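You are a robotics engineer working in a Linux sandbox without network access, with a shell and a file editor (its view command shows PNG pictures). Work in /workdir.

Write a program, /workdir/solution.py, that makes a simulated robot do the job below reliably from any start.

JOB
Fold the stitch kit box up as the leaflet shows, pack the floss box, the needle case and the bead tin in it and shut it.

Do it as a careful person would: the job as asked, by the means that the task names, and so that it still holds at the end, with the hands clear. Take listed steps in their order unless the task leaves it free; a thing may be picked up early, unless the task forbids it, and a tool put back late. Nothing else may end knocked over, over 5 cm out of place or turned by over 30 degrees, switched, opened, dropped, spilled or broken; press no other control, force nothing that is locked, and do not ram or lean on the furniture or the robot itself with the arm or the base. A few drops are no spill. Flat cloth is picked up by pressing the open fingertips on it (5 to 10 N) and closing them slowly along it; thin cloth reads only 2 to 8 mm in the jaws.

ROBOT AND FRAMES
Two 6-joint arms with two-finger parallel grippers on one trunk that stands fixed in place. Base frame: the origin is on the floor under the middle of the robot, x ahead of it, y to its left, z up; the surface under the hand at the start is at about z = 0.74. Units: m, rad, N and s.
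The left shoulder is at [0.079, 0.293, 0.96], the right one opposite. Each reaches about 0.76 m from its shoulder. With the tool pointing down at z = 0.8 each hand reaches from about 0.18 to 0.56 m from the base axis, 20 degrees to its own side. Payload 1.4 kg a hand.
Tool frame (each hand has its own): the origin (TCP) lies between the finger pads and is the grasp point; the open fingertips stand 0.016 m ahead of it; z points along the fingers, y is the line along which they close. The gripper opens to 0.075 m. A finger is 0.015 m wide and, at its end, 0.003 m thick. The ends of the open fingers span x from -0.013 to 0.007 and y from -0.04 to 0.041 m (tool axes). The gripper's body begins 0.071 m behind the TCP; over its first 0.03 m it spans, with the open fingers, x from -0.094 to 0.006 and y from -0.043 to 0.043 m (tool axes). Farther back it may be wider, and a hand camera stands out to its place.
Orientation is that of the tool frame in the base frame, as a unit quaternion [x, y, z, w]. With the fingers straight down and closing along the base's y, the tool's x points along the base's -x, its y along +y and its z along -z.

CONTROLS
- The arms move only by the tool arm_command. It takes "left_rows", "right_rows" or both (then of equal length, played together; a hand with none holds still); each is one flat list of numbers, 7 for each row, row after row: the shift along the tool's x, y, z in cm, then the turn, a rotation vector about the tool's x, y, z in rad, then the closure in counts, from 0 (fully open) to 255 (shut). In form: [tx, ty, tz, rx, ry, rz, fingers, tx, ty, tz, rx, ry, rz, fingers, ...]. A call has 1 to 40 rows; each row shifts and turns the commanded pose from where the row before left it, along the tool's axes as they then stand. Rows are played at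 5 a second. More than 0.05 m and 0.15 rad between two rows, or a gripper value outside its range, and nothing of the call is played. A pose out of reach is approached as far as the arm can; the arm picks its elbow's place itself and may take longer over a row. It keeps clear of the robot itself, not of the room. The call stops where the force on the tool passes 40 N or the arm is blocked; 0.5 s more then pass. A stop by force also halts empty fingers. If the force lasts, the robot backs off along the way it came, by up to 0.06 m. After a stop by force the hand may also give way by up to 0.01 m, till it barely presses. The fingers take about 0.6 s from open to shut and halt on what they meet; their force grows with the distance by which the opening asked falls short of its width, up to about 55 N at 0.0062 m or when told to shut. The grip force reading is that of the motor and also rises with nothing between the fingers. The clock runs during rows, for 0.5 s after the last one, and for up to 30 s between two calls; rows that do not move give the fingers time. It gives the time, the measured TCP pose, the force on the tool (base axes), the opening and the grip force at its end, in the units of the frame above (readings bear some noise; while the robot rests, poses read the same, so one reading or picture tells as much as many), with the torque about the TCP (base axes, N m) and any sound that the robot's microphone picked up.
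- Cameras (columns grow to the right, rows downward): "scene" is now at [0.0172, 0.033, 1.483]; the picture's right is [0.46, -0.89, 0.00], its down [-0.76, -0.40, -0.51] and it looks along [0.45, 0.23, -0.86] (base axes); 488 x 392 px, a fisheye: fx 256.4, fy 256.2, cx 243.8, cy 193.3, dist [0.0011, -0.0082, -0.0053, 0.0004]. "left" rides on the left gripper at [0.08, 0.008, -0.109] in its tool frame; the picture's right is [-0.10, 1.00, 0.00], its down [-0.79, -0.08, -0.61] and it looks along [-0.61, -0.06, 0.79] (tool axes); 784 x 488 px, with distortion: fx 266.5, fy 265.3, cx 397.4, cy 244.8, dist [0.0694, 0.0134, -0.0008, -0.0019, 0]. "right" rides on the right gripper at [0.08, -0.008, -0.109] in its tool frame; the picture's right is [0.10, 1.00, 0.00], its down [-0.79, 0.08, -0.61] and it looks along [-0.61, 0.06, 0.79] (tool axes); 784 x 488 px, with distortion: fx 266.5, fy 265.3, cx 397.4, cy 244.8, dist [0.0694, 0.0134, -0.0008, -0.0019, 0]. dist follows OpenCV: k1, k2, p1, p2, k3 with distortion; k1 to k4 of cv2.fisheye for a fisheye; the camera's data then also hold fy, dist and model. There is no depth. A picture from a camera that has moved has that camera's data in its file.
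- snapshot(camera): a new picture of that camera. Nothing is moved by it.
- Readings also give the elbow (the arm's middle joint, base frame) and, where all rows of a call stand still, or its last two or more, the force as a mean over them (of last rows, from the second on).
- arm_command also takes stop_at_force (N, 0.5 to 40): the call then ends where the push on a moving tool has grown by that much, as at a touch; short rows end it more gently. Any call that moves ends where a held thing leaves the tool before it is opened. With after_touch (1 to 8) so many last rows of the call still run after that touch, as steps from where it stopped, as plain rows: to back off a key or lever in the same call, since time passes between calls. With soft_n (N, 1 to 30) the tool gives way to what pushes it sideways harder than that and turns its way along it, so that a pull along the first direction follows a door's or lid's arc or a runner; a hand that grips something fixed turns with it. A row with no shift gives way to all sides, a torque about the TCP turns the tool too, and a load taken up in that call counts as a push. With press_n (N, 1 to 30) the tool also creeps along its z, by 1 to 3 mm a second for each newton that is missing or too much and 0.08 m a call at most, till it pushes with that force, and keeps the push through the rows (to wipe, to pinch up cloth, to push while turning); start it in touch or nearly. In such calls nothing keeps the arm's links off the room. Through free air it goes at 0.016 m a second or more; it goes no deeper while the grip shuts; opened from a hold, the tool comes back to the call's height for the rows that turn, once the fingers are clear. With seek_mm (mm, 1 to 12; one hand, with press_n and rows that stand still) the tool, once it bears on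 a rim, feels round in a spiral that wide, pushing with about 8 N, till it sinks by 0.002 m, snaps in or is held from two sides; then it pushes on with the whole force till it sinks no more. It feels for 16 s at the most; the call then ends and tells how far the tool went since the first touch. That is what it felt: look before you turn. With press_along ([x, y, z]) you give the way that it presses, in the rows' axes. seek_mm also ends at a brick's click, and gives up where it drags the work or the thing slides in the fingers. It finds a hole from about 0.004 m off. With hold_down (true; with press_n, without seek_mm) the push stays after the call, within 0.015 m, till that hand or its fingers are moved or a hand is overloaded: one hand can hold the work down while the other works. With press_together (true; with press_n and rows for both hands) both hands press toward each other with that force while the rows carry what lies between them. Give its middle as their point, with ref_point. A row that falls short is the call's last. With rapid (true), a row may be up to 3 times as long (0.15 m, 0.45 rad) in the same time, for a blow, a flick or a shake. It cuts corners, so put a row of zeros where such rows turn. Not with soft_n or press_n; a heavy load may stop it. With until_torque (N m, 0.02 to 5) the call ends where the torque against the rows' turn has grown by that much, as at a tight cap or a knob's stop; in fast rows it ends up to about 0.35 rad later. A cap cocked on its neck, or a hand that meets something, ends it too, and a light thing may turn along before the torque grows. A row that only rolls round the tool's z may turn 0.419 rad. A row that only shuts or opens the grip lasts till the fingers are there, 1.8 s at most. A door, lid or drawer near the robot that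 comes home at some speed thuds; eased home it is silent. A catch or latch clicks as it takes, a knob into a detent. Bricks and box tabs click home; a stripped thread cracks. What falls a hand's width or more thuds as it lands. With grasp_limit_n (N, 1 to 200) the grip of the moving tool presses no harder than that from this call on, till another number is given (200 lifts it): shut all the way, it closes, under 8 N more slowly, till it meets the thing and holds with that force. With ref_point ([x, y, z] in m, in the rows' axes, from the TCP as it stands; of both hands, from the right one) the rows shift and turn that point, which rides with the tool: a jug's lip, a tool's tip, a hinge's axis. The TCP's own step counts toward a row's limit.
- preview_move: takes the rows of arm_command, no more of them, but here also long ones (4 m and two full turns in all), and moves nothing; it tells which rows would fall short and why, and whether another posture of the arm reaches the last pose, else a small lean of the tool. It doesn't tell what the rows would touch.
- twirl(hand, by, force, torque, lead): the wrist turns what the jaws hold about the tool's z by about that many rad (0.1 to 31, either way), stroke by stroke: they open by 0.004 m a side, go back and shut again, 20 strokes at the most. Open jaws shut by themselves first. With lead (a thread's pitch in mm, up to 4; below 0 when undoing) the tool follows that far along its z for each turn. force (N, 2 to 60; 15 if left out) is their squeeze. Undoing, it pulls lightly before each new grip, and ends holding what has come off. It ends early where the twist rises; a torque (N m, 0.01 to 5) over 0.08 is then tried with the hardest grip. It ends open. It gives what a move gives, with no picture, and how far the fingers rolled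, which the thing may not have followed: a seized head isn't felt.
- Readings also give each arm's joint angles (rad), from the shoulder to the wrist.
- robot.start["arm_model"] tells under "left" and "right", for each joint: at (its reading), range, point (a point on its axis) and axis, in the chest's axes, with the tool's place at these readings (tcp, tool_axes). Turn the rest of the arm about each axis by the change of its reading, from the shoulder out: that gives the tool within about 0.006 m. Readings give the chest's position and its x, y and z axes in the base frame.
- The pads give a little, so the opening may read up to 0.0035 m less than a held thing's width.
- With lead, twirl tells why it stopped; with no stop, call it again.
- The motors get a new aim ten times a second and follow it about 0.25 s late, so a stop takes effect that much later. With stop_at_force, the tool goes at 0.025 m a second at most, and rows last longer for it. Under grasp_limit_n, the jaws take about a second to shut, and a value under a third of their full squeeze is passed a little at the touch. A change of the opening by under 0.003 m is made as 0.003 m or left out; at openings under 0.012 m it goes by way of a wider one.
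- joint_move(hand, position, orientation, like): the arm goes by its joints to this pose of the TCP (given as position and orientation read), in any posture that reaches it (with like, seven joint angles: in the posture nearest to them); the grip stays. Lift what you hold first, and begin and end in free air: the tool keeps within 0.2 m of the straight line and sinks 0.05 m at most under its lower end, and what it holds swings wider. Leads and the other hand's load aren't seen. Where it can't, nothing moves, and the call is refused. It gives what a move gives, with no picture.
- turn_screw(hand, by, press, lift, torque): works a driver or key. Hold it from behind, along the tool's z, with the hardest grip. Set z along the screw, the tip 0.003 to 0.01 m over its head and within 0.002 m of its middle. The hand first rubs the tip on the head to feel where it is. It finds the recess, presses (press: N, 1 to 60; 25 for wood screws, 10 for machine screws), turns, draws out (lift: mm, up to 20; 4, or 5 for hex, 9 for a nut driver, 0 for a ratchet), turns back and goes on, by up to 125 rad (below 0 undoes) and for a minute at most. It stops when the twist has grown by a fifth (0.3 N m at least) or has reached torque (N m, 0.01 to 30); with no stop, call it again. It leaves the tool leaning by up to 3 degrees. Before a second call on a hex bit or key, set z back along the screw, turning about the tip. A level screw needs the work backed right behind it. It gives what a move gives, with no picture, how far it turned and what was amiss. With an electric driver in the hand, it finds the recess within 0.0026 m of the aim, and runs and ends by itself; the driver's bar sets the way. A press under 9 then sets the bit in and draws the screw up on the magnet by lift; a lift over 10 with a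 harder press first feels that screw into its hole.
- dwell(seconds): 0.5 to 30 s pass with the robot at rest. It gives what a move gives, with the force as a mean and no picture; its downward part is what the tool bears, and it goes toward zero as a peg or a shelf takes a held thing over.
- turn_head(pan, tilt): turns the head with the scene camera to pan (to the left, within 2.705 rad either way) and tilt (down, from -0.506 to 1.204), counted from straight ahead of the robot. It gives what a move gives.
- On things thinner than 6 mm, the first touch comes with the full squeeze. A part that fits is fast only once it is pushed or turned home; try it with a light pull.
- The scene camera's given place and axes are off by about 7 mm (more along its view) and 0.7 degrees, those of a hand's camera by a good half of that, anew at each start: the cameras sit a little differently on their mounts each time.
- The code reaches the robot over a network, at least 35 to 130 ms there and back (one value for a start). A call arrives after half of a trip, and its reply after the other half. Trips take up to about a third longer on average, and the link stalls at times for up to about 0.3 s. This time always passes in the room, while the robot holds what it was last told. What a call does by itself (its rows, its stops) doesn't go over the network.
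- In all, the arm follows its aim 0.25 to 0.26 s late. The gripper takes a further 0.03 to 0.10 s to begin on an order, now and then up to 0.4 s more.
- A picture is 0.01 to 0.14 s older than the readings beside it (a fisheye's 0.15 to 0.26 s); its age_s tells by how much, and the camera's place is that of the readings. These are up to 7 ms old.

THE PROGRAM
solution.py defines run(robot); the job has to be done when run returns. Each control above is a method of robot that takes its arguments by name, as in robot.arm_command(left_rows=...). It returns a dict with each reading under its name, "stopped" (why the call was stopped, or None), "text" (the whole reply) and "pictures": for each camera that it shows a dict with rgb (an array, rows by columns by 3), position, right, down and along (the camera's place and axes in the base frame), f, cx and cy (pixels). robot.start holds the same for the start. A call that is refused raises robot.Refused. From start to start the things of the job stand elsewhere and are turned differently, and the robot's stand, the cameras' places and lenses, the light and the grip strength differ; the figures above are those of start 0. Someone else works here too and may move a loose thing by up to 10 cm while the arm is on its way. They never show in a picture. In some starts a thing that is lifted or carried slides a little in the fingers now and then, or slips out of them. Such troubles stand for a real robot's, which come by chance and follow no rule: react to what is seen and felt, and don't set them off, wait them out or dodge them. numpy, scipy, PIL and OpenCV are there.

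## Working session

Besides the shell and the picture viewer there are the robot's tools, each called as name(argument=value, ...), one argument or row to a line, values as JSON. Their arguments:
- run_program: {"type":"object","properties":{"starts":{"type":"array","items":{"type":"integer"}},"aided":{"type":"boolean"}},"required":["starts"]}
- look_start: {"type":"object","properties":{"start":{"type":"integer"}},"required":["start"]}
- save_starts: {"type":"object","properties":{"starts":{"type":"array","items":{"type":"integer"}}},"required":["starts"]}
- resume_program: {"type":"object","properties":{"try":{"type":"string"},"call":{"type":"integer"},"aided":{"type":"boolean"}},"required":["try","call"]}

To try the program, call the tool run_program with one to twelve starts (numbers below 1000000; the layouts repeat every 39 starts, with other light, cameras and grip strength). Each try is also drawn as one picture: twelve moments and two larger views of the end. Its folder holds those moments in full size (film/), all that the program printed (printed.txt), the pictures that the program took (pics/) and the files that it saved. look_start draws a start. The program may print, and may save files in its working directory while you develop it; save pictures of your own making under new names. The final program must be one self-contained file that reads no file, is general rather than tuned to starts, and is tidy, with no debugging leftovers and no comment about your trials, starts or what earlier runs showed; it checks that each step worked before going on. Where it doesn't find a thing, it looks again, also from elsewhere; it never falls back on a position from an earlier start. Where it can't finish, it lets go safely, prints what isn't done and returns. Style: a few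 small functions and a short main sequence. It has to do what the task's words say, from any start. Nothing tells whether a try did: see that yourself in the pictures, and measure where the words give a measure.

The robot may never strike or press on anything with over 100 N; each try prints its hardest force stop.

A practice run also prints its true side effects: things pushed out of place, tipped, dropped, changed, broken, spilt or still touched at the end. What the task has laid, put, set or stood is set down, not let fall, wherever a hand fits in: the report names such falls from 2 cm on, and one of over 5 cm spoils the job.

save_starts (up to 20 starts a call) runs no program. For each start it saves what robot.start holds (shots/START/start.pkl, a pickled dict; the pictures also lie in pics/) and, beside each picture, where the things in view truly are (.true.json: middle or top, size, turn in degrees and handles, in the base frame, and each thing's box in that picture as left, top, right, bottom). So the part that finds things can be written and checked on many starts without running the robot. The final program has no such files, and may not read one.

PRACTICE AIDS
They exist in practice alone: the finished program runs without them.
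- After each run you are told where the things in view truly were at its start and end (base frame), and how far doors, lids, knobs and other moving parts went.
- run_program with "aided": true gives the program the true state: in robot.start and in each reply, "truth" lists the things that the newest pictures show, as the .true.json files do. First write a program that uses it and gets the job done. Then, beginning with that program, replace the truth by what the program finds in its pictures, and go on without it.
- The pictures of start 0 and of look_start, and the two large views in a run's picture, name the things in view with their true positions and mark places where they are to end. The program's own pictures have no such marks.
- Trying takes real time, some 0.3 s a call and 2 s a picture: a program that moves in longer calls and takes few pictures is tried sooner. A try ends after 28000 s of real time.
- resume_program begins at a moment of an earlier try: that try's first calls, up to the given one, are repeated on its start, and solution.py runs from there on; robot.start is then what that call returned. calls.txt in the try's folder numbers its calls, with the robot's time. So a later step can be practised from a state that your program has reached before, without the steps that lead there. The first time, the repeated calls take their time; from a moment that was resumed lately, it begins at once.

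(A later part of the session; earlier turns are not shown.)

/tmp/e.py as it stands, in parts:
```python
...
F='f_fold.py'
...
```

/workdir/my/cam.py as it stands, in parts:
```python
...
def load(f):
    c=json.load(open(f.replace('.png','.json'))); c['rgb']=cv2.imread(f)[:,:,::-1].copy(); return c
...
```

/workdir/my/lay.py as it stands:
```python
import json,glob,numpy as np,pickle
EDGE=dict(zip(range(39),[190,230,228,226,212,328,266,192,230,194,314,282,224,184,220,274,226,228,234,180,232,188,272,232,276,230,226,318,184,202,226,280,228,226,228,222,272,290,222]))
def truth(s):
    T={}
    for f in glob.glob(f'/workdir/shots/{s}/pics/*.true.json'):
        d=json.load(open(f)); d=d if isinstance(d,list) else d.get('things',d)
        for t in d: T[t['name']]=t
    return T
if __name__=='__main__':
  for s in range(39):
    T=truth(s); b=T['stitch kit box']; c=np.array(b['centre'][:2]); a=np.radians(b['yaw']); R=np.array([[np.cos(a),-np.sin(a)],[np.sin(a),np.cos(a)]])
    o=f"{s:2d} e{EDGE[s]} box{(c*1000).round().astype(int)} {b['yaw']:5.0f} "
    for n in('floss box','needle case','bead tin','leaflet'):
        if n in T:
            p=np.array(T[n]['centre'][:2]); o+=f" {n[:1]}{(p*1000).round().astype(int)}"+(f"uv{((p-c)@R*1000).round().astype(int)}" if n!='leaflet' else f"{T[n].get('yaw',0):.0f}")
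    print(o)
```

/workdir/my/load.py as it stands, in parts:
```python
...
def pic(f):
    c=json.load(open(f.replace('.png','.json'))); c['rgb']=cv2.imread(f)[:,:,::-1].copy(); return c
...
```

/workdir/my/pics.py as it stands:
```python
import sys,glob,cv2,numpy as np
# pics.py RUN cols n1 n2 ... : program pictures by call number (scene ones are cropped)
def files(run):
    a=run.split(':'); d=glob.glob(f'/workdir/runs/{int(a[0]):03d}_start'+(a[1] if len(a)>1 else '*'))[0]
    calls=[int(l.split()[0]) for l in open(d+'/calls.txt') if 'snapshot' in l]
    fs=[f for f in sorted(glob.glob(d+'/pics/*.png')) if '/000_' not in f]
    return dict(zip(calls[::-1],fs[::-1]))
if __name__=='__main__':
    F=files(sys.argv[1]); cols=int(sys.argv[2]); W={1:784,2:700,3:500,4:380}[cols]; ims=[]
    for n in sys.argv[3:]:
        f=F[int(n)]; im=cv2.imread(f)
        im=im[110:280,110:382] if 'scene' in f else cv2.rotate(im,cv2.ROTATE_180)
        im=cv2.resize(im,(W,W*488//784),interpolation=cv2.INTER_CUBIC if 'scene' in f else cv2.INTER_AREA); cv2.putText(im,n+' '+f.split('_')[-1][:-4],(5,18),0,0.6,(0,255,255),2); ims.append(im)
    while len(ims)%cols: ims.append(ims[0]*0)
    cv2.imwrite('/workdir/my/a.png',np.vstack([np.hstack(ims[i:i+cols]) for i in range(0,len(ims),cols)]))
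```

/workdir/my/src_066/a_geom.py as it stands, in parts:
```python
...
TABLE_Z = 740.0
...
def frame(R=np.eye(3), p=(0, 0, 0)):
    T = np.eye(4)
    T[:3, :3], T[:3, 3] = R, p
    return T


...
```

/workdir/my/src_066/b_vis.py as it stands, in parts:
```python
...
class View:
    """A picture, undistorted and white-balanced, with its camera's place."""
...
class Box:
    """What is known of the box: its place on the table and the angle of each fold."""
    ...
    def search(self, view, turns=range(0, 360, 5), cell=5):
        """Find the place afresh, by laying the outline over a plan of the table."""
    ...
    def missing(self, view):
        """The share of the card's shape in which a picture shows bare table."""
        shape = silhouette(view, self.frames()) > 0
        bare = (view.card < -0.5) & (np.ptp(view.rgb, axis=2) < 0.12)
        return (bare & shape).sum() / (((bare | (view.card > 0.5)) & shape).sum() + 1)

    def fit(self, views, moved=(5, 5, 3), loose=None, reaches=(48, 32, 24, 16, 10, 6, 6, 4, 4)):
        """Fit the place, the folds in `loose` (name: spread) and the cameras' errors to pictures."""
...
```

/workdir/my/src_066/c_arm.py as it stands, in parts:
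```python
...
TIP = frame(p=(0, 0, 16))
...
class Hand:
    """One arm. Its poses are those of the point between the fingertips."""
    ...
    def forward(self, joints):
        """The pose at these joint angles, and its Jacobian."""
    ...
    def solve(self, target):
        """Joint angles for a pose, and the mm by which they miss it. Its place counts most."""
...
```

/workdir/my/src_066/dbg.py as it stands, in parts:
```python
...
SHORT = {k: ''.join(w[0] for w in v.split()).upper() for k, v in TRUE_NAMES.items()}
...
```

View /workdir/my/a.png

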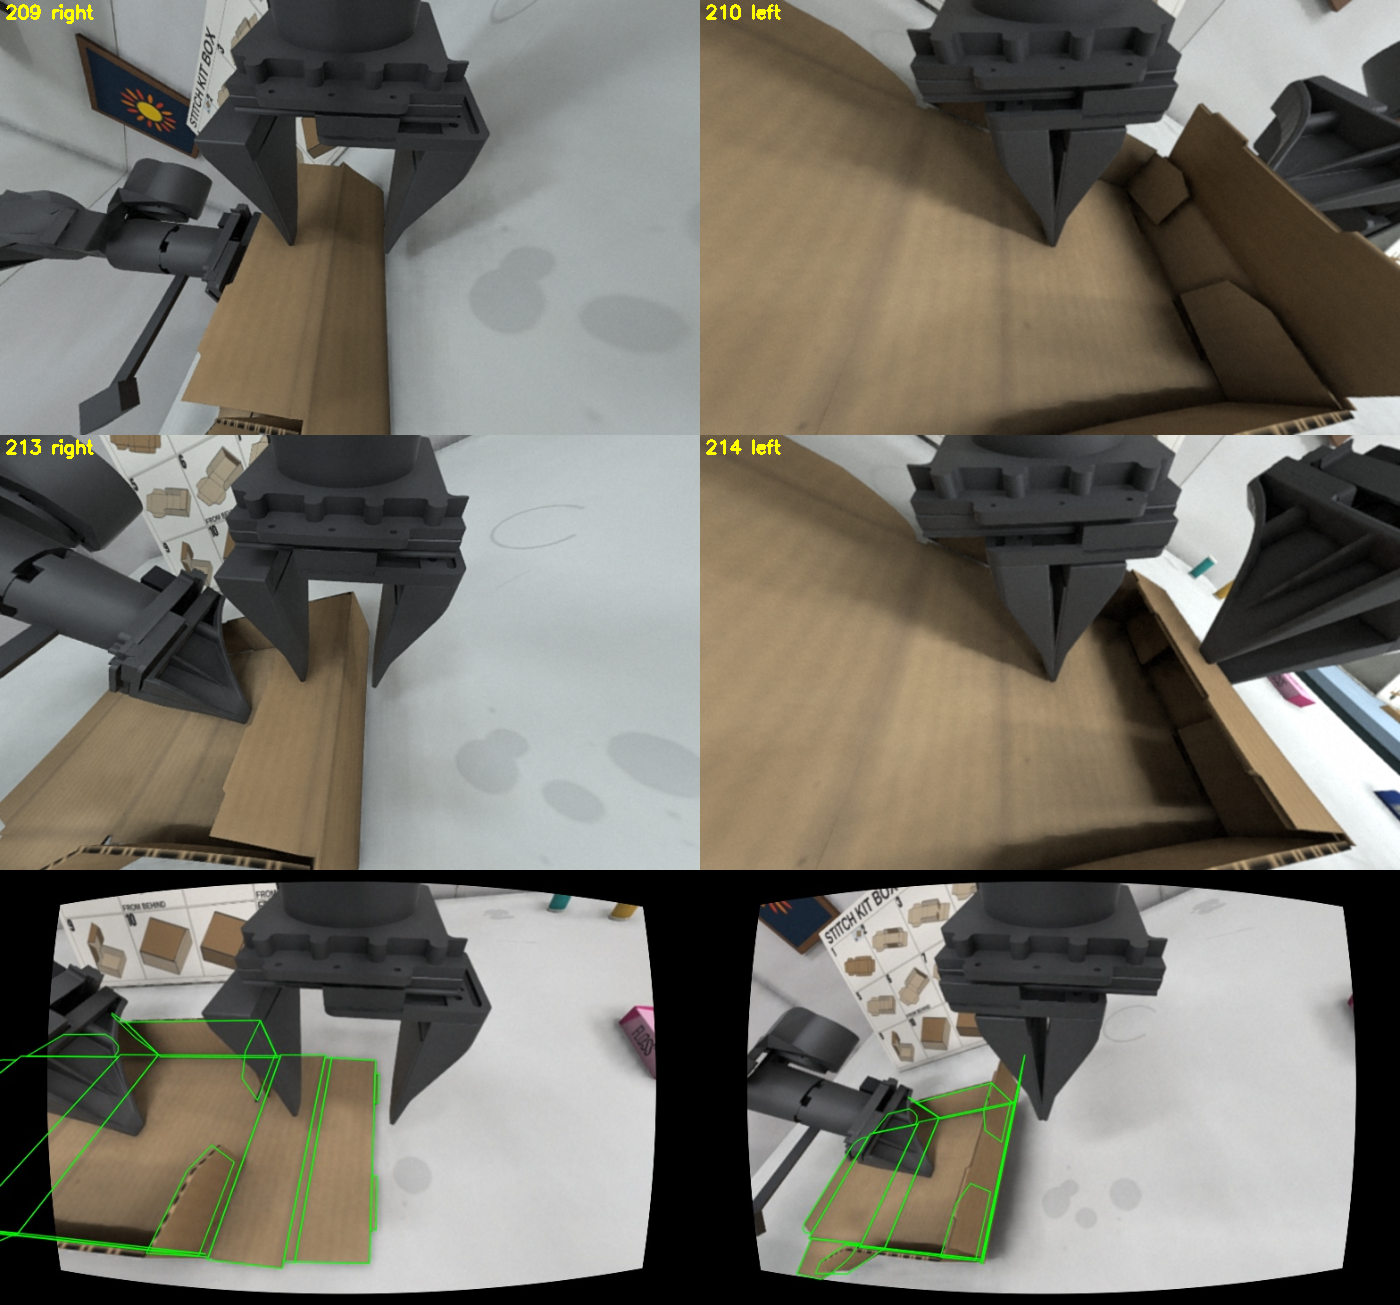

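```bash
cd /workdir; cat my/load.py; sed -n 1,58p src/b_vis.py; sed -n 215,245p src/b_vis.py; grep -m3 " look " runs/066_start1/log.txt; grep -m1 edges runs/066_start1/log.txt; ls runs/066_start1 | grep -v jpg | tr '\n' ' '
```

```text
import json,glob,pickle,sys,time
for _f in ('a_geom','b_vis','dbg'): exec(open(f'/workdir/src/{_f}.py').read())
sys.path.insert(0,'/workdir/my')
import lay
def pic(f):
    c=json.load(open(f.replace('.png','.json'))); c['rgb']=cv2.imread(f)[:,:,::-1].copy(); return c
def grid(ims,cols=2,w=784):
    ims=[cv2.resize(i,(w,int(w*488/784)),interpolation=cv2.INTER_AREA) for i in ims]
    while len(ims)%cols: ims.append(ims[0]*0)
    cv2.imwrite('/workdir/my/a.png',np.vstack([np.hstack(ims[i:i+cols]) for i in range(0,len(ims),cols)]))


# ---------------------------------------------------------------- pictures
class View:
    """A picture, undistorted and white-balanced, with its camera's place."""

    def __init__(self, picture, pivot=None):
        rgb = picture['rgb']
        h, w = rgb.shape[:2]
        K = np.array([[picture['f'], 0, picture['cx']], [0, picture['fy'], picture['cy']], [0, 0, 1.0]])
        fisheye = picture['model'] == 'fisheye'
        self.f = picture['f'] * (1.5 if fisheye else 1)
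        self.size = (2 * w, 2 * h) if fisheye else (w, h)
        self.centre = np.array(self.size) / 2
        pinhole = np.array([[self.f, 0, self.centre[0]], [0, self.f, self.centre[1]], [0, 0, 1]])
        undistort = cv2.fisheye.initUndistortRectifyMap if fisheye else cv2.initUndistortRectifyMap
        maps = undistort(K, np.array(picture['dist'], float), np.eye(3), pinhole, self.size, cv2.CV_32FC1)
        rgb = cv2.remap(cv2.GaussianBlur(rgb.astype(np.float32), (0, 0), 0.6), *maps, cv2.INTER_LINEAR)
        axes = np.column_stack([picture[k] for k in ('right', 'down', 'along')])
        self.read = frame(Rotation.from_matrix(axes).as_matrix(), np.array(picture['position']) * 1000 - TABLE_Z * Z)
        self.pivot = self.read[:3, 3] if pivot is None else pivot
        self.spread = np.array([7, 7, 9, 0.7, 0.7, 0.7] if fisheye else [8, 8, 8, 4, 4, 4])
        self.prior = np.zeros(6)
        self.error = np.zeros(6)
        self.rgb = rgb / self.white(rgb)
        r, g, b = cv2.split(self.rgb)
        self.light = (r + g + b) / 3
        brown = np.minimum(r - b, 2.6 * np.minimum(g - b, r - g + 0.02)) / (self.light + 0.03)
        self.card = np.clip((brown - 0.16) / 0.12, -1, 1)
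        self.card[self.card < 0] *= np.clip((self.light[self.card < 0] - 0.27) / 0.15, 0, 1)

    def white(self, rgb):
        """The colour of the bare table."""
        pixels = np.mgrid[:self.size[0]:4, :self.size[1]:4].reshape(2, -1).T
        sample, white = rgb[pixels[:, 1], pixels[:, 0]], np.ones(3)
        ahead = (abs(self.ground(pixels) - (450, 0, 0)) < (280, 480, 1)).all(1)
        total = sample.sum(1)
        for tint in (0.11, 0.05):
            grey = (np.ptp(sample / white, axis=1) < tint * (sample / white).sum(1)) & (total > 30)
            if (grey & ahead).sum() > 0.3 * grey.sum():
                grey &= ahead
            white = np.median(sample[grey & (total >= np.percentile(total[grey], 75))], 0)
        return white

    def correction(self):
        """The motion from where the camera is read to where it truly is."""
        turn = Rotation.from_rotvec(np.radians(self.error[3:])).as_matrix()
        return frame(p=self.error[:3]) @ about(turn, self.pivot)

    def pose(self):
        return self.correction() @ self.read

    def project(self, points):
        q = apply(np.linalg.inv(self.pose()), points)
        return q[:, :2] / np.maximum(q[:, 2:], 1) * self.f + self.centre, q

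    def ground(self, pixels, height=0.0):
        """Where the rays through these pixels meet a level plane."""
            step = np.zeros(len(state))
            for _ in range(6):
                scale = variance + (reach / 5) ** 2
                weight = 0.1 / scale / (1 + (offsets - J @ step) ** 2 / scale) ** 2
                step = np.linalg.solve(J.T @ (J * weight[:, None]) + np.diag(spread ** -2.0),
                                       J.T @ (weight * offsets) + (prior - state) / spread ** 2)
            state += step
            self.place = state[:3].copy()
            self.folds.update(zip(loose, state[3:]))
            for view, error in zip(views, state[3 + len(loose):].reshape(-1, 6)):
                view.error = error.copy()
        return int((abs(offsets - J @ step) < 2).sum())

    def equations(self, frames, view, index, count, loose, reach):
        found = outline_offsets(view, frames, reach)
        if found is None:
            return None
        names, points, slope, offsets, variance = found

        def turning(point):
            return np.cross(points - point, slope) * np.pi / 180

        columns = [slope[:, :2], turning(frames['base'][:3, 3])[:, 2]]
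        for name in loose:
            point, axis, _ = crease(name)
            carried = np.array([name in ancestors(n) for n in frames])[names]
            columns.append(turning(apply(frames[name], point)) @ (frames[name][:3, :3] @ axis) * carried)
        cameras = np.zeros((len(points), count, 6))
        cameras[:, index] = -np.column_stack([slope, turning(view.pivot + view.error[:3])])
        return np.column_stack(columns + [cameras.reshape(len(points), 6 * count)]), offsets, variance

===== 0 look over the table
  3 look n458 [373.3  81.  -22. ] share 0.91 h[-6 -2 16  0  0  0] m0.01 | box[372.  85.   1.] -22 t0
 10 look n983 [375.1  85.9 -22.6]  h[-5  1 14  0  0  0] m0.01 l[ 3 -2  2 -2  0  5] m0.01 r[ 3 -1 -2 -3  3  2] m0.01 | box[372.  85.   1.] -22 t0
    note edges 230 -554 mounts [-0.5  4.7 -0.5] [ 1.6 -2.6 -8.5]
calls.txt film film.png log.txt pics printed.txt s0.pkl s1.pkl s2.pkl s3.pkl s4.pkl s5.pkl s6.pkl solution.py 
```

```bash
cd /workdir; cat > my/herr.py <<'EOF'
exec(open('/workdir/my/load.py').read()); exec(open('/workdir/src/c_arm.py').read())
from pics import files
from multiprocessing import Pool
cv2.setNumThreads(1)
M={}
for n,p,q in (('left',[0.3561,0.1687,0.9523],[0.002,1.0,-0.002,-0.001]),('right',[0.2598,-0.0803,1.0148],[-0.001,1.0,0.003,-0.002])):
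    v=View(pic(f'/workdir/start0/pics/000_{n}.png')); T=frame(Rotation.from_quat(q).as_matrix(),np.array(p)*1000-TABLE_Z*Z)@TIP
    M[n]=np.linalg.inv(v.read)@T
INV={v:k for k,v in SHORT.items()}
def one(d):
    run=d.split('/')[-1]; F=files(run[:3]+':'+run.split('start')[1]); out=[]
    hs={}
    for hd in pickle.load(open(d+'/s0.pkl','rb'))['hands']:
        h=Hand.__new__(Hand); h.__dict__.update(hd); hs[h.name]=h
    step=0; last={}
    for l in open(d+'/log.txt'):
        if l.startswith('====='): step=int(l.split()[1])
        m=re.match(r'\s*(\d+) look n(\d+) (.*)\| box\[(.*)\] (-?\d+) t(\d+)(.*)',l)
        if not m or '?' in m[7] or int(m[6])>0: continue
        ests=re.findall(r' ([lr])\[([^]]*)\]',m[3]); n=int(m[1])
        B=Box([*map(float,m[4].split()[:2]),float(m[5])])
        if step>=10 or re.search(r'BW\d\d',m[7]):
            for k in B.folds:
                if k not in('base','back','lid','flap') and k[0]!='wing': B.folds[k]=90
        for k,a in re.findall(r' ([A-Z]+)(-?[\d.]+)',m[7]): B.folds[INV[k]]=float(a)
        for s,e in ests:
            name={'l':'left','r':'right'}[s]; h=hs[name]
            fs=[F[c] for c in range(n,n-4,-1) if c in F and name in F[c]]
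            if not fs: continue
            v=View(pic(fs[0])); T=v.read@M[name]; v.pivot=T[:3,3]; v.read[:3,3]+=T[:3,:3]@h.mount
            est=np.array(e.split(),float); v.error=est.copy(); v.prior=est*0; v.spread=v.spread*2
            b=Box(B.place); b.folds=dict(B.folds); sup=b.fit([v],(0.4,0.4,0.3),reaches=(24,16,10,6,6,4,4))
            q=h.solve(T)[0]; _,J=h.forward(q)
            out.append(dict(run=run,step=step,n=n,hand=name,T=T,q=q,J=J,e=v.error,est=est,sup=sup,miss=b.missing(v)))
    return out
if __name__=='__main__':
    ds=sorted(glob.glob('/workdir/runs/066*'))
    pickle.dump(sum(Pool(4).map(one,ds),[]),open('/workdir/my/herr.pkl','wb'))
EOF
nproc; time python3 my/herr.py; python3 - <<'EOF'
import pickle,numpy as np
np.set_printoptions(precision=0,suppress=True,linewidth=200)
D=pickle.load(open('/workdir/my/herr.pkl','rb')); print(len(D))
for d in D:
    if d['run']=='066_start1' and d['hand']=='right' and d['n']<260: print(d['step'],d['n'],d['sup'],d['T'][:3,3],np.degrees(d['q']),d['e'],d['est'])
EOF
```

```text
2
222
0 10 249 [ 329. -264.  150.] [  1.  11. 110.  59.  80.   1.] [ 4. -2. -2. -3.  4.  2.] [ 3. -1. -2. -3.  3.  2.]
2 68 124 [ 372. -112.   37.] [ 25.  33. 106.  34.  85.  31.] [  1. -12.  -5.  -4.   2.   2.] [ 1. -7. -5. -4.  2.  1.]
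2 92 140 [ 373. -112.   78.] [  9.  28. 121.  15.  46.  21.] [ 1. -4. -9. -4.  3.  1.] [ 0. -4. -5. -5.  3.  1.]
3 96 116 [383. -11.  74.] [ 27.  31. 112.  11.  61.  33.] [  5. -10. -15.  -4.   2.   1.] [  1.  -5. -12.  -6.   2.   1.]
3 121 122 [382.  -5.  82.] [ 28.  30. 111.  12.  60.  34.] [  5. -10. -16.  -5.   2.   1.] [  1.  -7. -13.  -7.   2.   1.]
6 167 157 [395. -83.  46.] [26. 41. 92. 42. 82. 27.] [  0. -11.  -5.  -4.   2.   1.] [ 4. -9. -5. -5.  2.  1.]
6 177 116 [404. -86.  42.] [26. 41. 92. 40. 83. 26.] [ -1. -11.  -6.  -4.   2.   1.] [  3. -13.  -6.  -5.   3.   1.]
6 248 77 [400.   6.  78.] [ 44.  47.  72.  54.  86. -43.] [  9. -15.  -5.  -5.   1.   2.] [  3.  -5. -10.  -5.   1.   1.]
real	0m20.885s
user	0m36.577s
sys	0m1.107s
```

```bash
cd /workdir; sed -i "s/ or '?' in m\[7\] or/ or re.search(r'(FW|WT|BW|LID)\\\\d+[.\\\\d]*\\\\?',m[7]) or/; s|glob.glob('/workdir/runs/066\*')|glob.glob('/workdir/runs/066*')+glob.glob('/workdir/runs/060*')|" my/herr.py; python3 my/herr.py; cat > my/herr2.py <<'EOF'
import pickle,numpy as np,itertools
np.set_printoptions(precision=1,suppress=True,linewidth=200)
D=[d for d in pickle.load(open('/workdir/my/herr.pkl','rb')) if d['sup']>70 and d['miss']<0.03]; print(len(D))
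def sk(r): return np.array([[0,-r[2],r[1]],[r[2],0,-r[0]],[-r[1],r[0],0]])
def const(d): return np.eye(6)
def wrist(L):
    def f(d):
        A=np.eye(6); A[:3,3:]=-sk(L*d['T'][:3,2])*np.pi/180; return A
    return f
def joint(d): J=d['J'].copy(); J[:3]*=np.pi/180; return J
def tool(d): R=d['T'][:3,:3]; A=np.zeros((6,6)); A[:3,:3]=R; A[3:,3:]=R; return A
W=np.array([1,1,1,3,3,3.])
for name,f in [('const',const),('w100',wrist(100)),('w150',wrist(150)),('w200',wrist(200)),('joint',joint),('tool',tool),('joint+t',lambda d:np.hstack([joint(d),np.eye(6)[:,:3]]))]:
    R=[]
    for k,g in itertools.groupby(sorted(D,key=lambda d:(d['run'],d['hand'])),key=lambda d:(d['run'],d['hand'])):
        g=list(g)
        if len(g)<6: continue
        for i,d in enumerate(g):
            o=[x for x in g if np.degrees(np.abs(x['q']-d['q'])).max()>12]
            if len(o)<3: continue
            A=np.vstack([f(x)*W[:,None] for x in o]); b=np.concatenate([x['e']*W for x in o])
            p=np.linalg.solve(A.T@A+0.02*np.eye(A.shape[1]),A.T@b); R.append(d['e']-f(d)@p)
    R=np.array(R); print(name,len(R),np.sqrt((R**2).mean(0)),np.percentile(np.linalg.norm(R[:,:3],axis=1),[50,90,98]))
E=np.array([d['e'] for d in D]); print('raw',np.sqrt((E**2).mean(0)),E.mean(0)); E=np.array([d['e']-d['est'] for d in D]); print('est',np.sqrt((E**2).mean(0)),np.percentile(np.linalg.norm(E[:,:3],axis=1),[50,90,98]))
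for k,g in itertools.groupby(sorted(D,key=lambda d:(d['run'],d['hand'])),key=lambda d:(d['run'],d['hand'])):
    g=list(g); A=np.vstack([joint(x)*W[:,None] for x in g]); b=np.concatenate([x['e']*W for x in g]); print(k,len(g),np.linalg.solve(A.T@A+0.02*np.eye(6),A.T@b))
EOF
python3 my/herr2.py
```

```text
589
const 583 [1.9 2.8 3.  0.6 0.8 0.5] [3.8 6.7 9.2]
w100 583 [2.  2.7 2.4 0.6 0.8 0.5] [3.4 6.2 8.3]
w150 583 [2.2 2.7 2.3 0.6 0.8 0.5] [3.4 6.2 8.1]
w200 583 [2.4 2.7 2.2 0.6 0.8 0.5] [3.5 6.5 8.3]
joint 583 [2.2 2.6 2.3 0.4 0.6 0.4] [3.2 6.2 8.6]
tool 583 [2.4 3.3 2.6 0.9 1.  0.6] [ 3.6  7.  11.2]
joint+t 583 [1.6 1.7 1.9 0.4 0.5 0.4] [2.5 4.5 6.1]
raw [2.6 5.2 4.  2.1 2.1 2.1] [ 1.4  0.5 -1.5  0.1  0.   0.1]
est [2.8 2.9 2.1 0.8 0.6 0.9] [3.6 7.  9.6]
('060_start13', 'left') 19 [-0.1  0.6 -0.7  0.8  0.8  1.9]
('060_start13', 'right') 22 [ 0.7 -1.9  3.2 -4.2  0.6  0.8]
('060_start2', 'left') 5 [ 0.4  1.6 -2.6  2.7  1.3 -0.4]
('060_start2', 'right') 1 [-1.   3.3 -4.1  4.2 -1.9  0.9]
('060_start21', 'left') 19 [-0.3  0.3 -0.1  0.1 -0.2 -2. ]
('060_start21', 'right') 23 [-0.1  1.2 -1.9  1.6  1.1 -3.1]
('060_start26', 'left') 14 [-0.1  2.7 -3.4  4.2  2.   0. ]
('060_start26', 'right') 12 [-0.5  0.2  0.   0.2 -0.1  0.9]
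('060_start27', 'left') 30 [-0.4  0.3 -0.3  0.4 -0.   0.5]
('060_start27', 'right') 27 [ 0.2 -2.1  3.7 -4.3  0.2  4.7]
('060_start28', 'left') 20 [ 0.3 -1.3  1.6 -1.8  0.9  1.1]
('060_start28', 'right') 23 [ 1.  -2.6  4.  -5.  -0.4 -1.9]
('060_start35', 'left') 20 [ 1.6  0.6 -1.3  1.1  4.  -1. ]
('060_start35', 'right') 23 [-0.7  0.7 -0.7  0.7  0.1  1.9]
('066_start1', 'left') 24 [-1.6 -0.7  1.  -0.7 -2.2  3.5]
('066_start1', 'right') 12 [-0.2  3.1 -3.8  4.8  2.7 -2.2]
('066_start2', 'left') 21 [ 0.2  1.  -1.7  2.2  1.1 -0.9]
('066_start2', 'right') 22 [-2.   2.5 -3.4  4.8 -1.8 -0.2]
('066_start24', 'left') 16 [-0.4  1.5 -2.4  2.8  0.4 -0.3]
('066_start24', 'right') 18 [ 1.4 -1.2  1.7 -2.6  3.5  5.3]
('066_start25', 'left') 30 [ 1.   0.5 -0.8  0.8  3.3  0.2]
('066_start25', 'right') 24 [ 1.  -1.2  2.1 -3.2  1.9 -2.6]
('066_start26', 'left') 17 [-0.2  2.4 -3.6  4.9  2.1 -0.1]
('066_start26', 'right') 10 [-0.4  0.3 -0.2  0.4  0.3  1. ]
('066_start3', 'left') 28 [-1.1 -0.4  0.5 -0.5 -1.8  0.3]
('066_start3', 'right') 24 [-0.6  1.6 -2.2  2.7  0.9 -1.6]
('066_start4', 'left') 22 [-0.7  0.1 -0.3  0.2 -1.4 -2. ]
('066_start4', 'right') 14 [ 0.3  0.6 -0.5  0.3  1.3  0. ]
('066_start7', 'left') 22 [ 0.5 -0.3  0.5 -1.   1.8  0.9]
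('066_start7', 'right') 27 [ 0.2  2.  -3.   3.4  2.3 -0.3]
```

```bash
cd /workdir; python3 - <<'EOF'
s=open('my/herr2.py').read()
a=s.index("for name,f in ["); b=s.index("\n",a)
s=s[:a]+"for name,f in [('j+t',lambda d:np.hstack([joint(d),np.eye(6)[:,:3]])),('j+tool t',lambda d:np.hstack([joint(d),tool(d)[:,:3]])),('j+tool',lambda d:np.hstack([joint(d),tool(d)])),('j+t+tt',lambda d:np.hstack([joint(d),np.eye(6)[:,:3],tool(d)[:,:3]])),('j+const',lambda d:np.hstack([joint(d),np.eye(6)])),('w150+tt',lambda d:np.hstack([wrist(150)(d),tool(d)[:,:3]])),('j456+t',lambda d:np.hstack([joint(d)[:,3:],np.eye(6)[:,:3]]))]:"+s[b:]
s=s[:s.index("E=np.array([d['e'] for")]+'''
for k,g in itertools.groupby(sorted(D,key=lambda d:(d['run'],d['hand'])),key=lambda d:(d['run'],d['hand'])):
    g=list(g); f=lambda d:np.hstack([joint(d),np.eye(6)[:,:3],tool(d)[:,:3]])
    if len(g)<15: continue
    A=np.vstack([f(x)*W[:,None] for x in g]); b=np.concatenate([x['e']*W for x in g]); p=np.linalg.solve(A.T@A+0.3*np.eye(12),A.T@b); print(k,p[:6],p[6:9],p[9:])
'''
exec(s)
EOF
```

```text
589
j+t 583 [1.6 1.7 1.9 0.4 0.5 0.4] [2.5 4.5 6.1]
j+tool t 583 [2.5 3.  2.2 0.4 0.5 0.4] [ 3.1  6.1 11.3]
j+tool 583 [2.4 2.9 2.2 0.4 0.5 0.4] [ 3.1  5.9 10.5]
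j+t+tt 583 [1.6 1.7 1.9 0.4 0.5 0.4] [2.6 4.5 6.1]
j+const 583 [1.6 1.5 1.9 0.4 0.5 0.3] [2.4 4.2 5.9]
w150+tt 583 [2.4 2.8 2.1 0.6 0.8 0.5] [3.4 6.4 9.1]
j456+t 583 [1.8 1.9 1.8 0.4 0.6 0.4] [2.6 4.6 6.7]
('060_start13', 'left') [ 0.1 -0.2  0.3  0.6  0.8  2.1] [ 3.5  0.9 -1.5] [-1.3 -0.7 -0.1]
('060_start13', 'right') [-0.  -0.7  0.9 -3.3  0.5  0.2] [-8.5  1.9  0.5] [ 1.  -0.7  0.6]
('060_start21', 'left') [-0.4 -0.4  0.3  0.5 -0.2 -2.1] [ 2.4 -0.1 -1.5] [-0.5 -1.   1.7]
('060_start21', 'right') [ 0.2  0.2  0.7  0.3  1.2 -2.8] [7.6 3.3 2.6] [-0.5 -1.4 -0.9]
('060_start27', 'left') [-0.1 -0.   0.5 -0.1  0.   0.7] [3.2 2.3 1. ] [-0.8 -1.5  0.1]
('060_start27', 'right') [-0.1 -0.6  1.  -3.4  0.1  4.5] [-9.1 -1.3 -0. ] [ 0.  -0.9 -0.3]
('060_start28', 'left') [ 0.2 -0.4  0.3 -1.6  0.9  1.1] [-6.5  0.9 -0.5] [-1.2 -0.2 -0.9]
('060_start28', 'right') [ 0.4 -0.  -0.6 -3.6 -0.3 -2.4] [-15.1  -3.    0.7] [ 0.1 -0.5  0.3]
('060_start35', 'left') [ 1.2 -0.1  0.2  0.6  4.  -1.5] [ 3.5 -2.1  1. ] [-1.3 -2.   0.8]
('060_start35', 'right') [-0.1  0.3  0.8 -0.3  0.1  2.4] [ 4.1 -0.6  3.5] [-1.6 -1.5  0.3]
('066_start1', 'left') [-1.5 -1.2  1.7 -0.9 -2.2  3.5] [3.2 1.4 0.1] [-0.5 -1.4  1.3]
('066_start2', 'left') [ 0.1 -0.1  0.1  1.8  1.1 -1. ] [ 5.6 -1.7 -0.2] [-1.5 -0.4  0.6]
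('066_start2', 'right') [-0.8  0.5 -0.2  3.6 -1.6  0.9] [12.2 -3.4 -0.6] [-2.6  0.8  0.2]
('066_start24', 'left') [-0.5  0.3  0.9  1.1  0.5 -0.5] [ 9.1 -4.1  2.9] [-1.6 -1.2 -2.5]
('066_start24', 'right') [ 0.7 -0.2  0.3 -2.2  3.4  4.7] [-5.4  1.7  0.2] [ 1.2  1.3 -0.5]
('066_start25', 'left') [ 0.8 -0.5  1.1  0.2  3.2 -0.1] [ 6.1 -2.3  1.8] [-1.1 -1.   1.1]
('066_start25', 'right') [ 0.1 -0.7  1.2 -2.7  1.8 -3.6] [-5.8  3.4 -0.2] [ 0.3  2.2 -0.2]
('066_start26', 'left') [ 0.  -0.1  0.9  3.1  2.2 -0. ] [13.2 -1.5  0.3] [-3.2 -2.2  0.5]
('066_start3', 'left') [-0.9 -0.5  0.5 -0.4 -1.7  0.5] [ 1.2  2.3 -1.2] [ 0.2 -1.4  0.1]
('066_start3', 'right') [ 0.   0.1  0.8  1.4  0.9 -1.1] [10.   1.9  1.4] [-0.7 -0.9 -0.5]
('066_start4', 'left') [-0.8 -0.   0.6 -0.5 -1.4 -2.2] [ 1.8 -0.9  0.8] [-0.7 -1.4 -1.7]
('066_start7', 'left') [ 0.4 -0.6  1.  -1.2  1.8  0.7] [ 0.1 -1.4 -0.3] [-1.6 -0.4 -0.7]
('066_start7', 'right') [ 0.6  0.1  0.3  2.3  2.4 -0. ] [ 9.9  3.7 -0.4] [-1.6 -0.8 -0.7]
```

```bash
cd /workdir; grep -n "\.error\|sure" src/[c-g]_*.py src/harness.py; cat src/e_items.py; sed -n 245,291p src/b_vis.py
```

```text
src/c_arm.py:51:        self.error = np.zeros(6)
src/c_arm.py:75:        return frame(turned(np.radians(self.error[3:])) @ self.read[:3, :3], self.read[:3, 3] + self.error[:3])
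src/c_arm.py:121:        target = frame(turned(-np.radians(self.error[3:])) @ target[:3, :3], target[:3, 3] - self.error[:3])
src/c_arm.py:193:    def view(self, hand=None, sure=False):
src/c_arm.py:201:            view.prior = view.error = hand.error * (1 if sure else 0.7)
src/c_arm.py:203:            view.prior = view.error = self.head_error
src/c_arm.py:210:        view.error = np.zeros(6)
src/d_job.py:79:                hand.error = view.error
src/d_job.py:96:            hand.error = np.zeros(6)
src/d_job.py:114:        self.rig.head_error = self.look(None, *self.rig.hands, moved=(15, 15, 4))[0].error
src/e_items.py:37:            view = self.rig.view(self.right, sure=True)
src/e_items.py:40:        """Go over an item, and make sure from there that it is still in its place."""
src/e_items.py:43:        view = self.rig.view(self.right, sure=True)


# ---------------------------------------------------------------- the items
class Packer(Bench):
    """Moves the items out of the way, and later into the box, with the right hand."""

    picked_at = None  # the right hand's pose where it took up the item that it holds

    def withdraw(self):
        """Put back the item that is held, and take both hands clear."""
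        if self.picked_at is not None and self.right.width > 12:
            self.go({self.right: [(raised(T, 65 - T[2, 3]), 0) for T in (self.right.true(), self.picked_at)]}, speed=20)
            self.set_down(self.picked_at)
        self.picked_at = None
        super().withdraw()

    def floor(self, place):
        """The height on which a thing stands there."""
        u, v, _ = self.in_box((*place[:2], 0))
        return CARD * (abs(u) < 86 and abs(v) < 72)

    def find_items(self, *items):
        """Find items from the head, or else with the right hand's camera from here and there."""
        self.stand_aside(*self.rig.hands)
        view, lost = self.rig.view(), list(items)
        for spot in (self.box.place[:2], (400, -250), (520, -130), (330, -400), None):
            for item in lost[:]:
                place = item.find(view)
                if place is not None:
                    item.place = place
                    lost.remove(item)
            show_items(self, 'found', view)
            if not lost:
                return
            check(spot is not None, f'the {lost[0].name} is not seen')
            self.go({self.right: [(pose((*spot, 170), leaning(self.right.away(spot), 20)), 75)]}, speed=45)
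            view = self.rig.view(self.right, sure=True)

    def hover(self, item, T, gap):
        """Go over an item, and make sure from there that it is still in its place."""
        over = raised(T, 60) @ frame(p=-60 * T[2, 0] * X)  # in line with the camera's view
        self.go({self.right: [(raised(over, 75), gap), (over, gap)]}, speed=45, turn=8)
        view = self.rig.view(self.right, sure=True)
        place = item.find(view, self.floor(item.place))
        show_items(self, f'hover {place} lean {np.degrees(np.arccos(-T[2, 2])):.0f}', view)
        check(place is not None and apart(place, item.place) < 25, f'the {item.name} is not where it was')
        # The more the hand leans, the less its camera can be trusted.
        return frame(p=0.5 * T[2, 2] ** 4 * (place - item.place) * (1, 1, 0)) @ T

    def in_store(self, place, margin=0):
        """Whether a place is on the table, clear of the folding and in easy reach."""
        return (place[0] > max(295, self.near_edge + 25) + margin and self.right_edge + 20 + margin < place[1] < -248 - margin
                and np.linalg.norm(self.right.away(place)) < 490 - margin)

    def store_spot(self, item, nearest):
        """The best spot for an item, clear of the others, no nearer than an x."""
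        def cost(spot):
            crowding = sum(max(0, 115 - apart(spot, other.place)) for other in self.items if other is not item)
            return 3 * crowding + 0.15 * apart(item.place, spot) + 0.5 * max(spot[1], -370) - 0.3 * abs(spot[0] - 425) + 5 * max(0, nearest - spot[0])

        return min([(x, y) for x in range(300, 560, 10) for y in range(-480, -240, 10) if self.in_store((x, y), 25)], key=cost)

    def grasp_pose(self, item):
        """The hand's pose for gripping an item across its width, or None if it is out of reach."""
        point = np.array([*item.place[:2], self.floor(item.place) + 5])
        natural = np.cross(Z, unit(self.right.away(point)))

        def merit(closing):
            fingers = [point + s * (item.width / 2 + 16) * closing for s in (-1, 1)]
            room = min(apart(finger, other.place) - other.radius for finger in fingers for other in self.items if other is not item)
            return min(room, 15) + 30 * closing @ natural

        turns = [rot(Z, turn) @ natural for turn in range(-80, 81, 20)] if item.is_round else [rot(Z, item.place[2] + turn) @ Y for turn in (0, 180)]
        closing = max(turns, key=merit)
        for lean in (0, 12, -20, 24, 34, 41):
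            T = pose(point, rot(closing, -lean) @ -Z, closing)
            if self.right.reaches(T) and self.right.reaches(raised(T, 55)):
                return T
        return None

    def draw_near(self, item):
        """Rake an item that can't be gripped where it lies toward the shoulder, with the shut fingers."""
        distance, out = np.linalg.norm(self.right.away(item.place)), unit(self.right.away(item.place))
        depth = (item.corners @ rot(Z, item.place[2]).T @ out).max()
        for beyond in np.arange(depth + 20, 0, -5):
            T = pose((*item.place[:2], 4) + beyond * out, leaning(out, np.clip((distance + beyond - 430) / 5.5, 20, 58)), out)
            if self.right.reaches(T):
                break
        start = self.hover(item, T, 0)
        end = frame(p=-np.clip(distance - 480, 60, 130) * out) @ start
        self.go({self.right: [(start, 0), (start, 0, -3 * Z), (end, 0, -3 * Z - 2 * out)]}, speed=10)
        show(self, f'to {end[:3, 3]}', self.right, world=True, snap=True)
        end = frame(end[:3, :3], self.right.tip() + 10 * out)
        self.go({self.right: [(end, 0), (raised(end, 110), 0)]}, speed=15)

    def pick_up(self, item):
        """Grip and lift an item; gives the hand's pose at the grip."""
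        for _ in range(5):
            T = self.grasp_pose(item)
            if T is not None:
                break
            self.draw_near(item)
            self.find_items(item)
        check(T is not None, f'the {item.name} is out of reach')
        gap = item.width + 28
        T = self.hover(item, T, gap)
        self.go({self.right: [(raised(T, 25), gap), (T, gap, -3.5 * Z), (T, gap, -3.5 * Z), (T, gap), (T, 0)]}, speed=12, wait=4, grasp_limit_n=20)
        show(self, 'grasped', self.right, world=True)
        check(12 < self.right.width < item.width + 8, f'the {item.name} is not in the fingers')
        self.picked_at = T
        self.go({self.right: [(raised(T, 30), 0)]}, speed=12, laden=True)
        return T

    def set_down(self, T):
        check(self.right.width > 12, 'the item has slipped out')
        self.go({self.right: [(raised(T, 30), 0), (T, 0), (T, 0, -3 * Z)]}, speed=10, wait=1, laden=True)
        show(self, 'down', self.right)
        gap, self.picked_at = self.right.width + 12, None
        self.go({self.right: [(T, gap)] * 4 + [(raised(T, 85), gap)]}, speed=15)

    def clear_place(self):
        """Put the items that are in the way, or hard to reach, aside on the right."""
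        for _ in range(6):
            self.find_items(*self.items)
            waiting = [item for item in self.items if not self.in_store(item.place)]
            if not waiting:
                return
            item = min(waiting, key=lambda item: apart(item.place, (400, -380)))
            lean = np.degrees(np.arcsin(self.pick_up(item)[2, 0]))
            spot = self.store_spot(item, 320 - 3 * lean)
            closing = np.cross(Z, unit(self.right.away(spot)))
            T = pose((*spot, 5), rot(closing, lean) @ -Z, closing)
            self.go({self.right: [(raised(T, 30), 0)]}, speed=25, laden=True)
            self.set_down(T)
        raise Setback('the items are still in the way')

    def in_box(self, points):
        return apply(np.linalg.inv(flat_frame(*self.box.place)), points)

    def is_packed(self, item):
        """Whether an item lies near its place in the box, clear of where the lid's wings and flap go."""
        corners = self.in_box(apply(flat_frame(*item.place), item.corners))
        return abs(corners[:, 0]).max() < 79 and abs(corners[:, 1] - 6).max() < 60 and apart(corners.mean(0), item.slot) < 16

    def pack(self, item):
        """Set an item down at its place in the box."""
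        if self.grip is not None or apart(self.box.place, PACKING) > 25:
            self.shift(PACKING)
            self.set_free()
        self.find_items(item)
        lean = np.degrees(np.arcsin(self.pick_up(item)[2, 0]))

        def over(u, v, height):
            return flat_frame(*self.box.place) @ pose((u, v, height + 5), rot(Y, lean) @ -Z)

        u, v = item.slot
        way = [over(u, v, 60)] if self.floor(item.place) else [over(u, -140, 60), over(u, v, 60)]
        self.go({self.right: [(T, 0) for T in way]}, speed=20, laden=True)
        view = self.look(self.right)[0]
        held = item.find(view, self.right.tip()[2] - 5)
        show_items(self, f'held {held} {self.right.tip()}', view)
        if held is not None:
            u += 0.7 * np.clip((self.right.tip() - held) @ rot(Z, self.box.place[2]) @ X, -25, 25)
        self.go({self.right: [(over(u, v, 56), 0)]}, laden=True)
        lag = (u, v) - self.in_box(self.right.tip())[:2]
        note('lag', lag)
        self.set_down(over(*(u, v) + 0.6 * lag, CARD))
        view = self.look(self.right)[0]
        place = item.find(view, CARD)
        show_items(self, f'packed {place}', view)
        check(place is not None, f'the {item.name} is not seen in the box')
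        item.place = place
        check(self.is_packed(item), f'the {item.name} lies askew')


class Item:
    """A thing to pack. It is known by its colour, and gripped across its width."""

    def __init__(self, name, size, colour, slot, is_round=False):
        self.name, self.colour, self.slot, self.is_round = name, colour, slot, is_round
        length, self.width, self.height = size
        self.radius = length / 2 if is_round else np.hypot(length, self.width) / 2
        if is_round:
            self.shapes = [np.array([rot(Z, a) @ (self.radius - 1, 0, self.height) for a in range(0, 360, 15)])]
        else:  # lying flat, or on its side
            block = np.array([(x, y, z) for x in (-0.5, 0.5) for y in (-0.5, 0.5) for z in (0, 1)])
            self.shapes = [block * size, block * (length, self.height, self.width)]
        self.corners = self.shapes[0]
        self.place = None

    def find(self, view, floor=0.0):
        """Its place (x, y, yaw), if the picture shows it whole, standing at this height."""
        mask = (self.colour(*cv2.split(view.rgb)) > 0.11 * view.light + 0.025).astype(np.uint8)
        _, labels, stats, centres = cv2.connectedComponentsWithStats(cv2.morphologyEx(mask, cv2.MORPH_CLOSE, np.ones((5, 5))))
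        ways = np.array([polar(X, a)[::2] for a in range(0, 360, 10)])
        for label in 1 + np.argsort(-stats[1:, cv2.CC_STAT_AREA])[:6]:
            middle = view.ground([centres[label]], floor + 0.8 * self.height)
            if stats[label, cv2.CC_STAT_AREA] < 40 or not (150 < middle[0, 0] < 820 and abs(middle[0, 1]) < 620):
                continue
            scale = view.project(middle)[1][0, 2] / view.f
            extent = (np.argwhere(labels == label)[:, ::-1] @ ways.T).max(0)

            def misfit(state, corners):
                pixels = view.project(apply(flat_frame(*state[:3]), corners) + floor * Z)[0]
                return ((pixels @ ways.T).max(0) - extent) * scale + state[3]

            for corners in self.shapes:
                fits = [least_squares(misfit, [*middle[0, :2], yaw, 0], loss='cauchy', max_nfev=30, args=[corners]) for yaw in (0, 60, 120)]
                best = min(fits, key=lambda fit: fit.cost)
                if np.percentile(abs(best.fun), 80) < 1.5 + 0.5 * scale and abs(best.x[3]) < 5.5:
                    self.corners = corners
                    return best.x[:3]
        return None


def make_items():
    """The things to pack, each with its place (u, v) in the box."""
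    return [Item('floss box', (75, 42, 20), lambda r, g, b: np.minimum(r - g, 2 * (b - g)), (28, 24)),
            Item('needle case', (60, 32, 17), lambda r, g, b: b - np.maximum(r, g), (20, -26)),
            Item('bead tin', (44, 44, 18), lambda r, g, b: g - np.maximum(r, b), (-46, -5), is_round=True)]
```

```bash
cd /workdir; cat > my/fit.py <<'EOF'
import sys,glob,cv2,numpy as np
a=sys.argv[1].split(':'); d=glob.glob(f'/workdir/runs/{int(a[0]):03d}_start'+(a[1] if len(a)>1 else '*'))[0]; cols=int(sys.argv[2]); W={1:784,2:640,3:500,4:380}[cols]
ims=[cv2.putText(cv2.resize(cv2.imread(f'{d}/fit{int(n):03d}.jpg'),(W,W*488//784),interpolation=cv2.INTER_AREA),n,(5,18),0,0.6,(0,255,255),2) for n in sys.argv[3:]]
while len(ims)%cols: ims.append(ims[0]*0)
cv2.imwrite('/workdir/my/a.png',np.vstack([np.hstack(ims[i:i+cols]) for i in range(0,len(ims),cols)]))
EOF
python3 my/fit.py 69 3 207 208 209 182 183 184 || ls runs/069*/fit*
```

```text
(no output)
```

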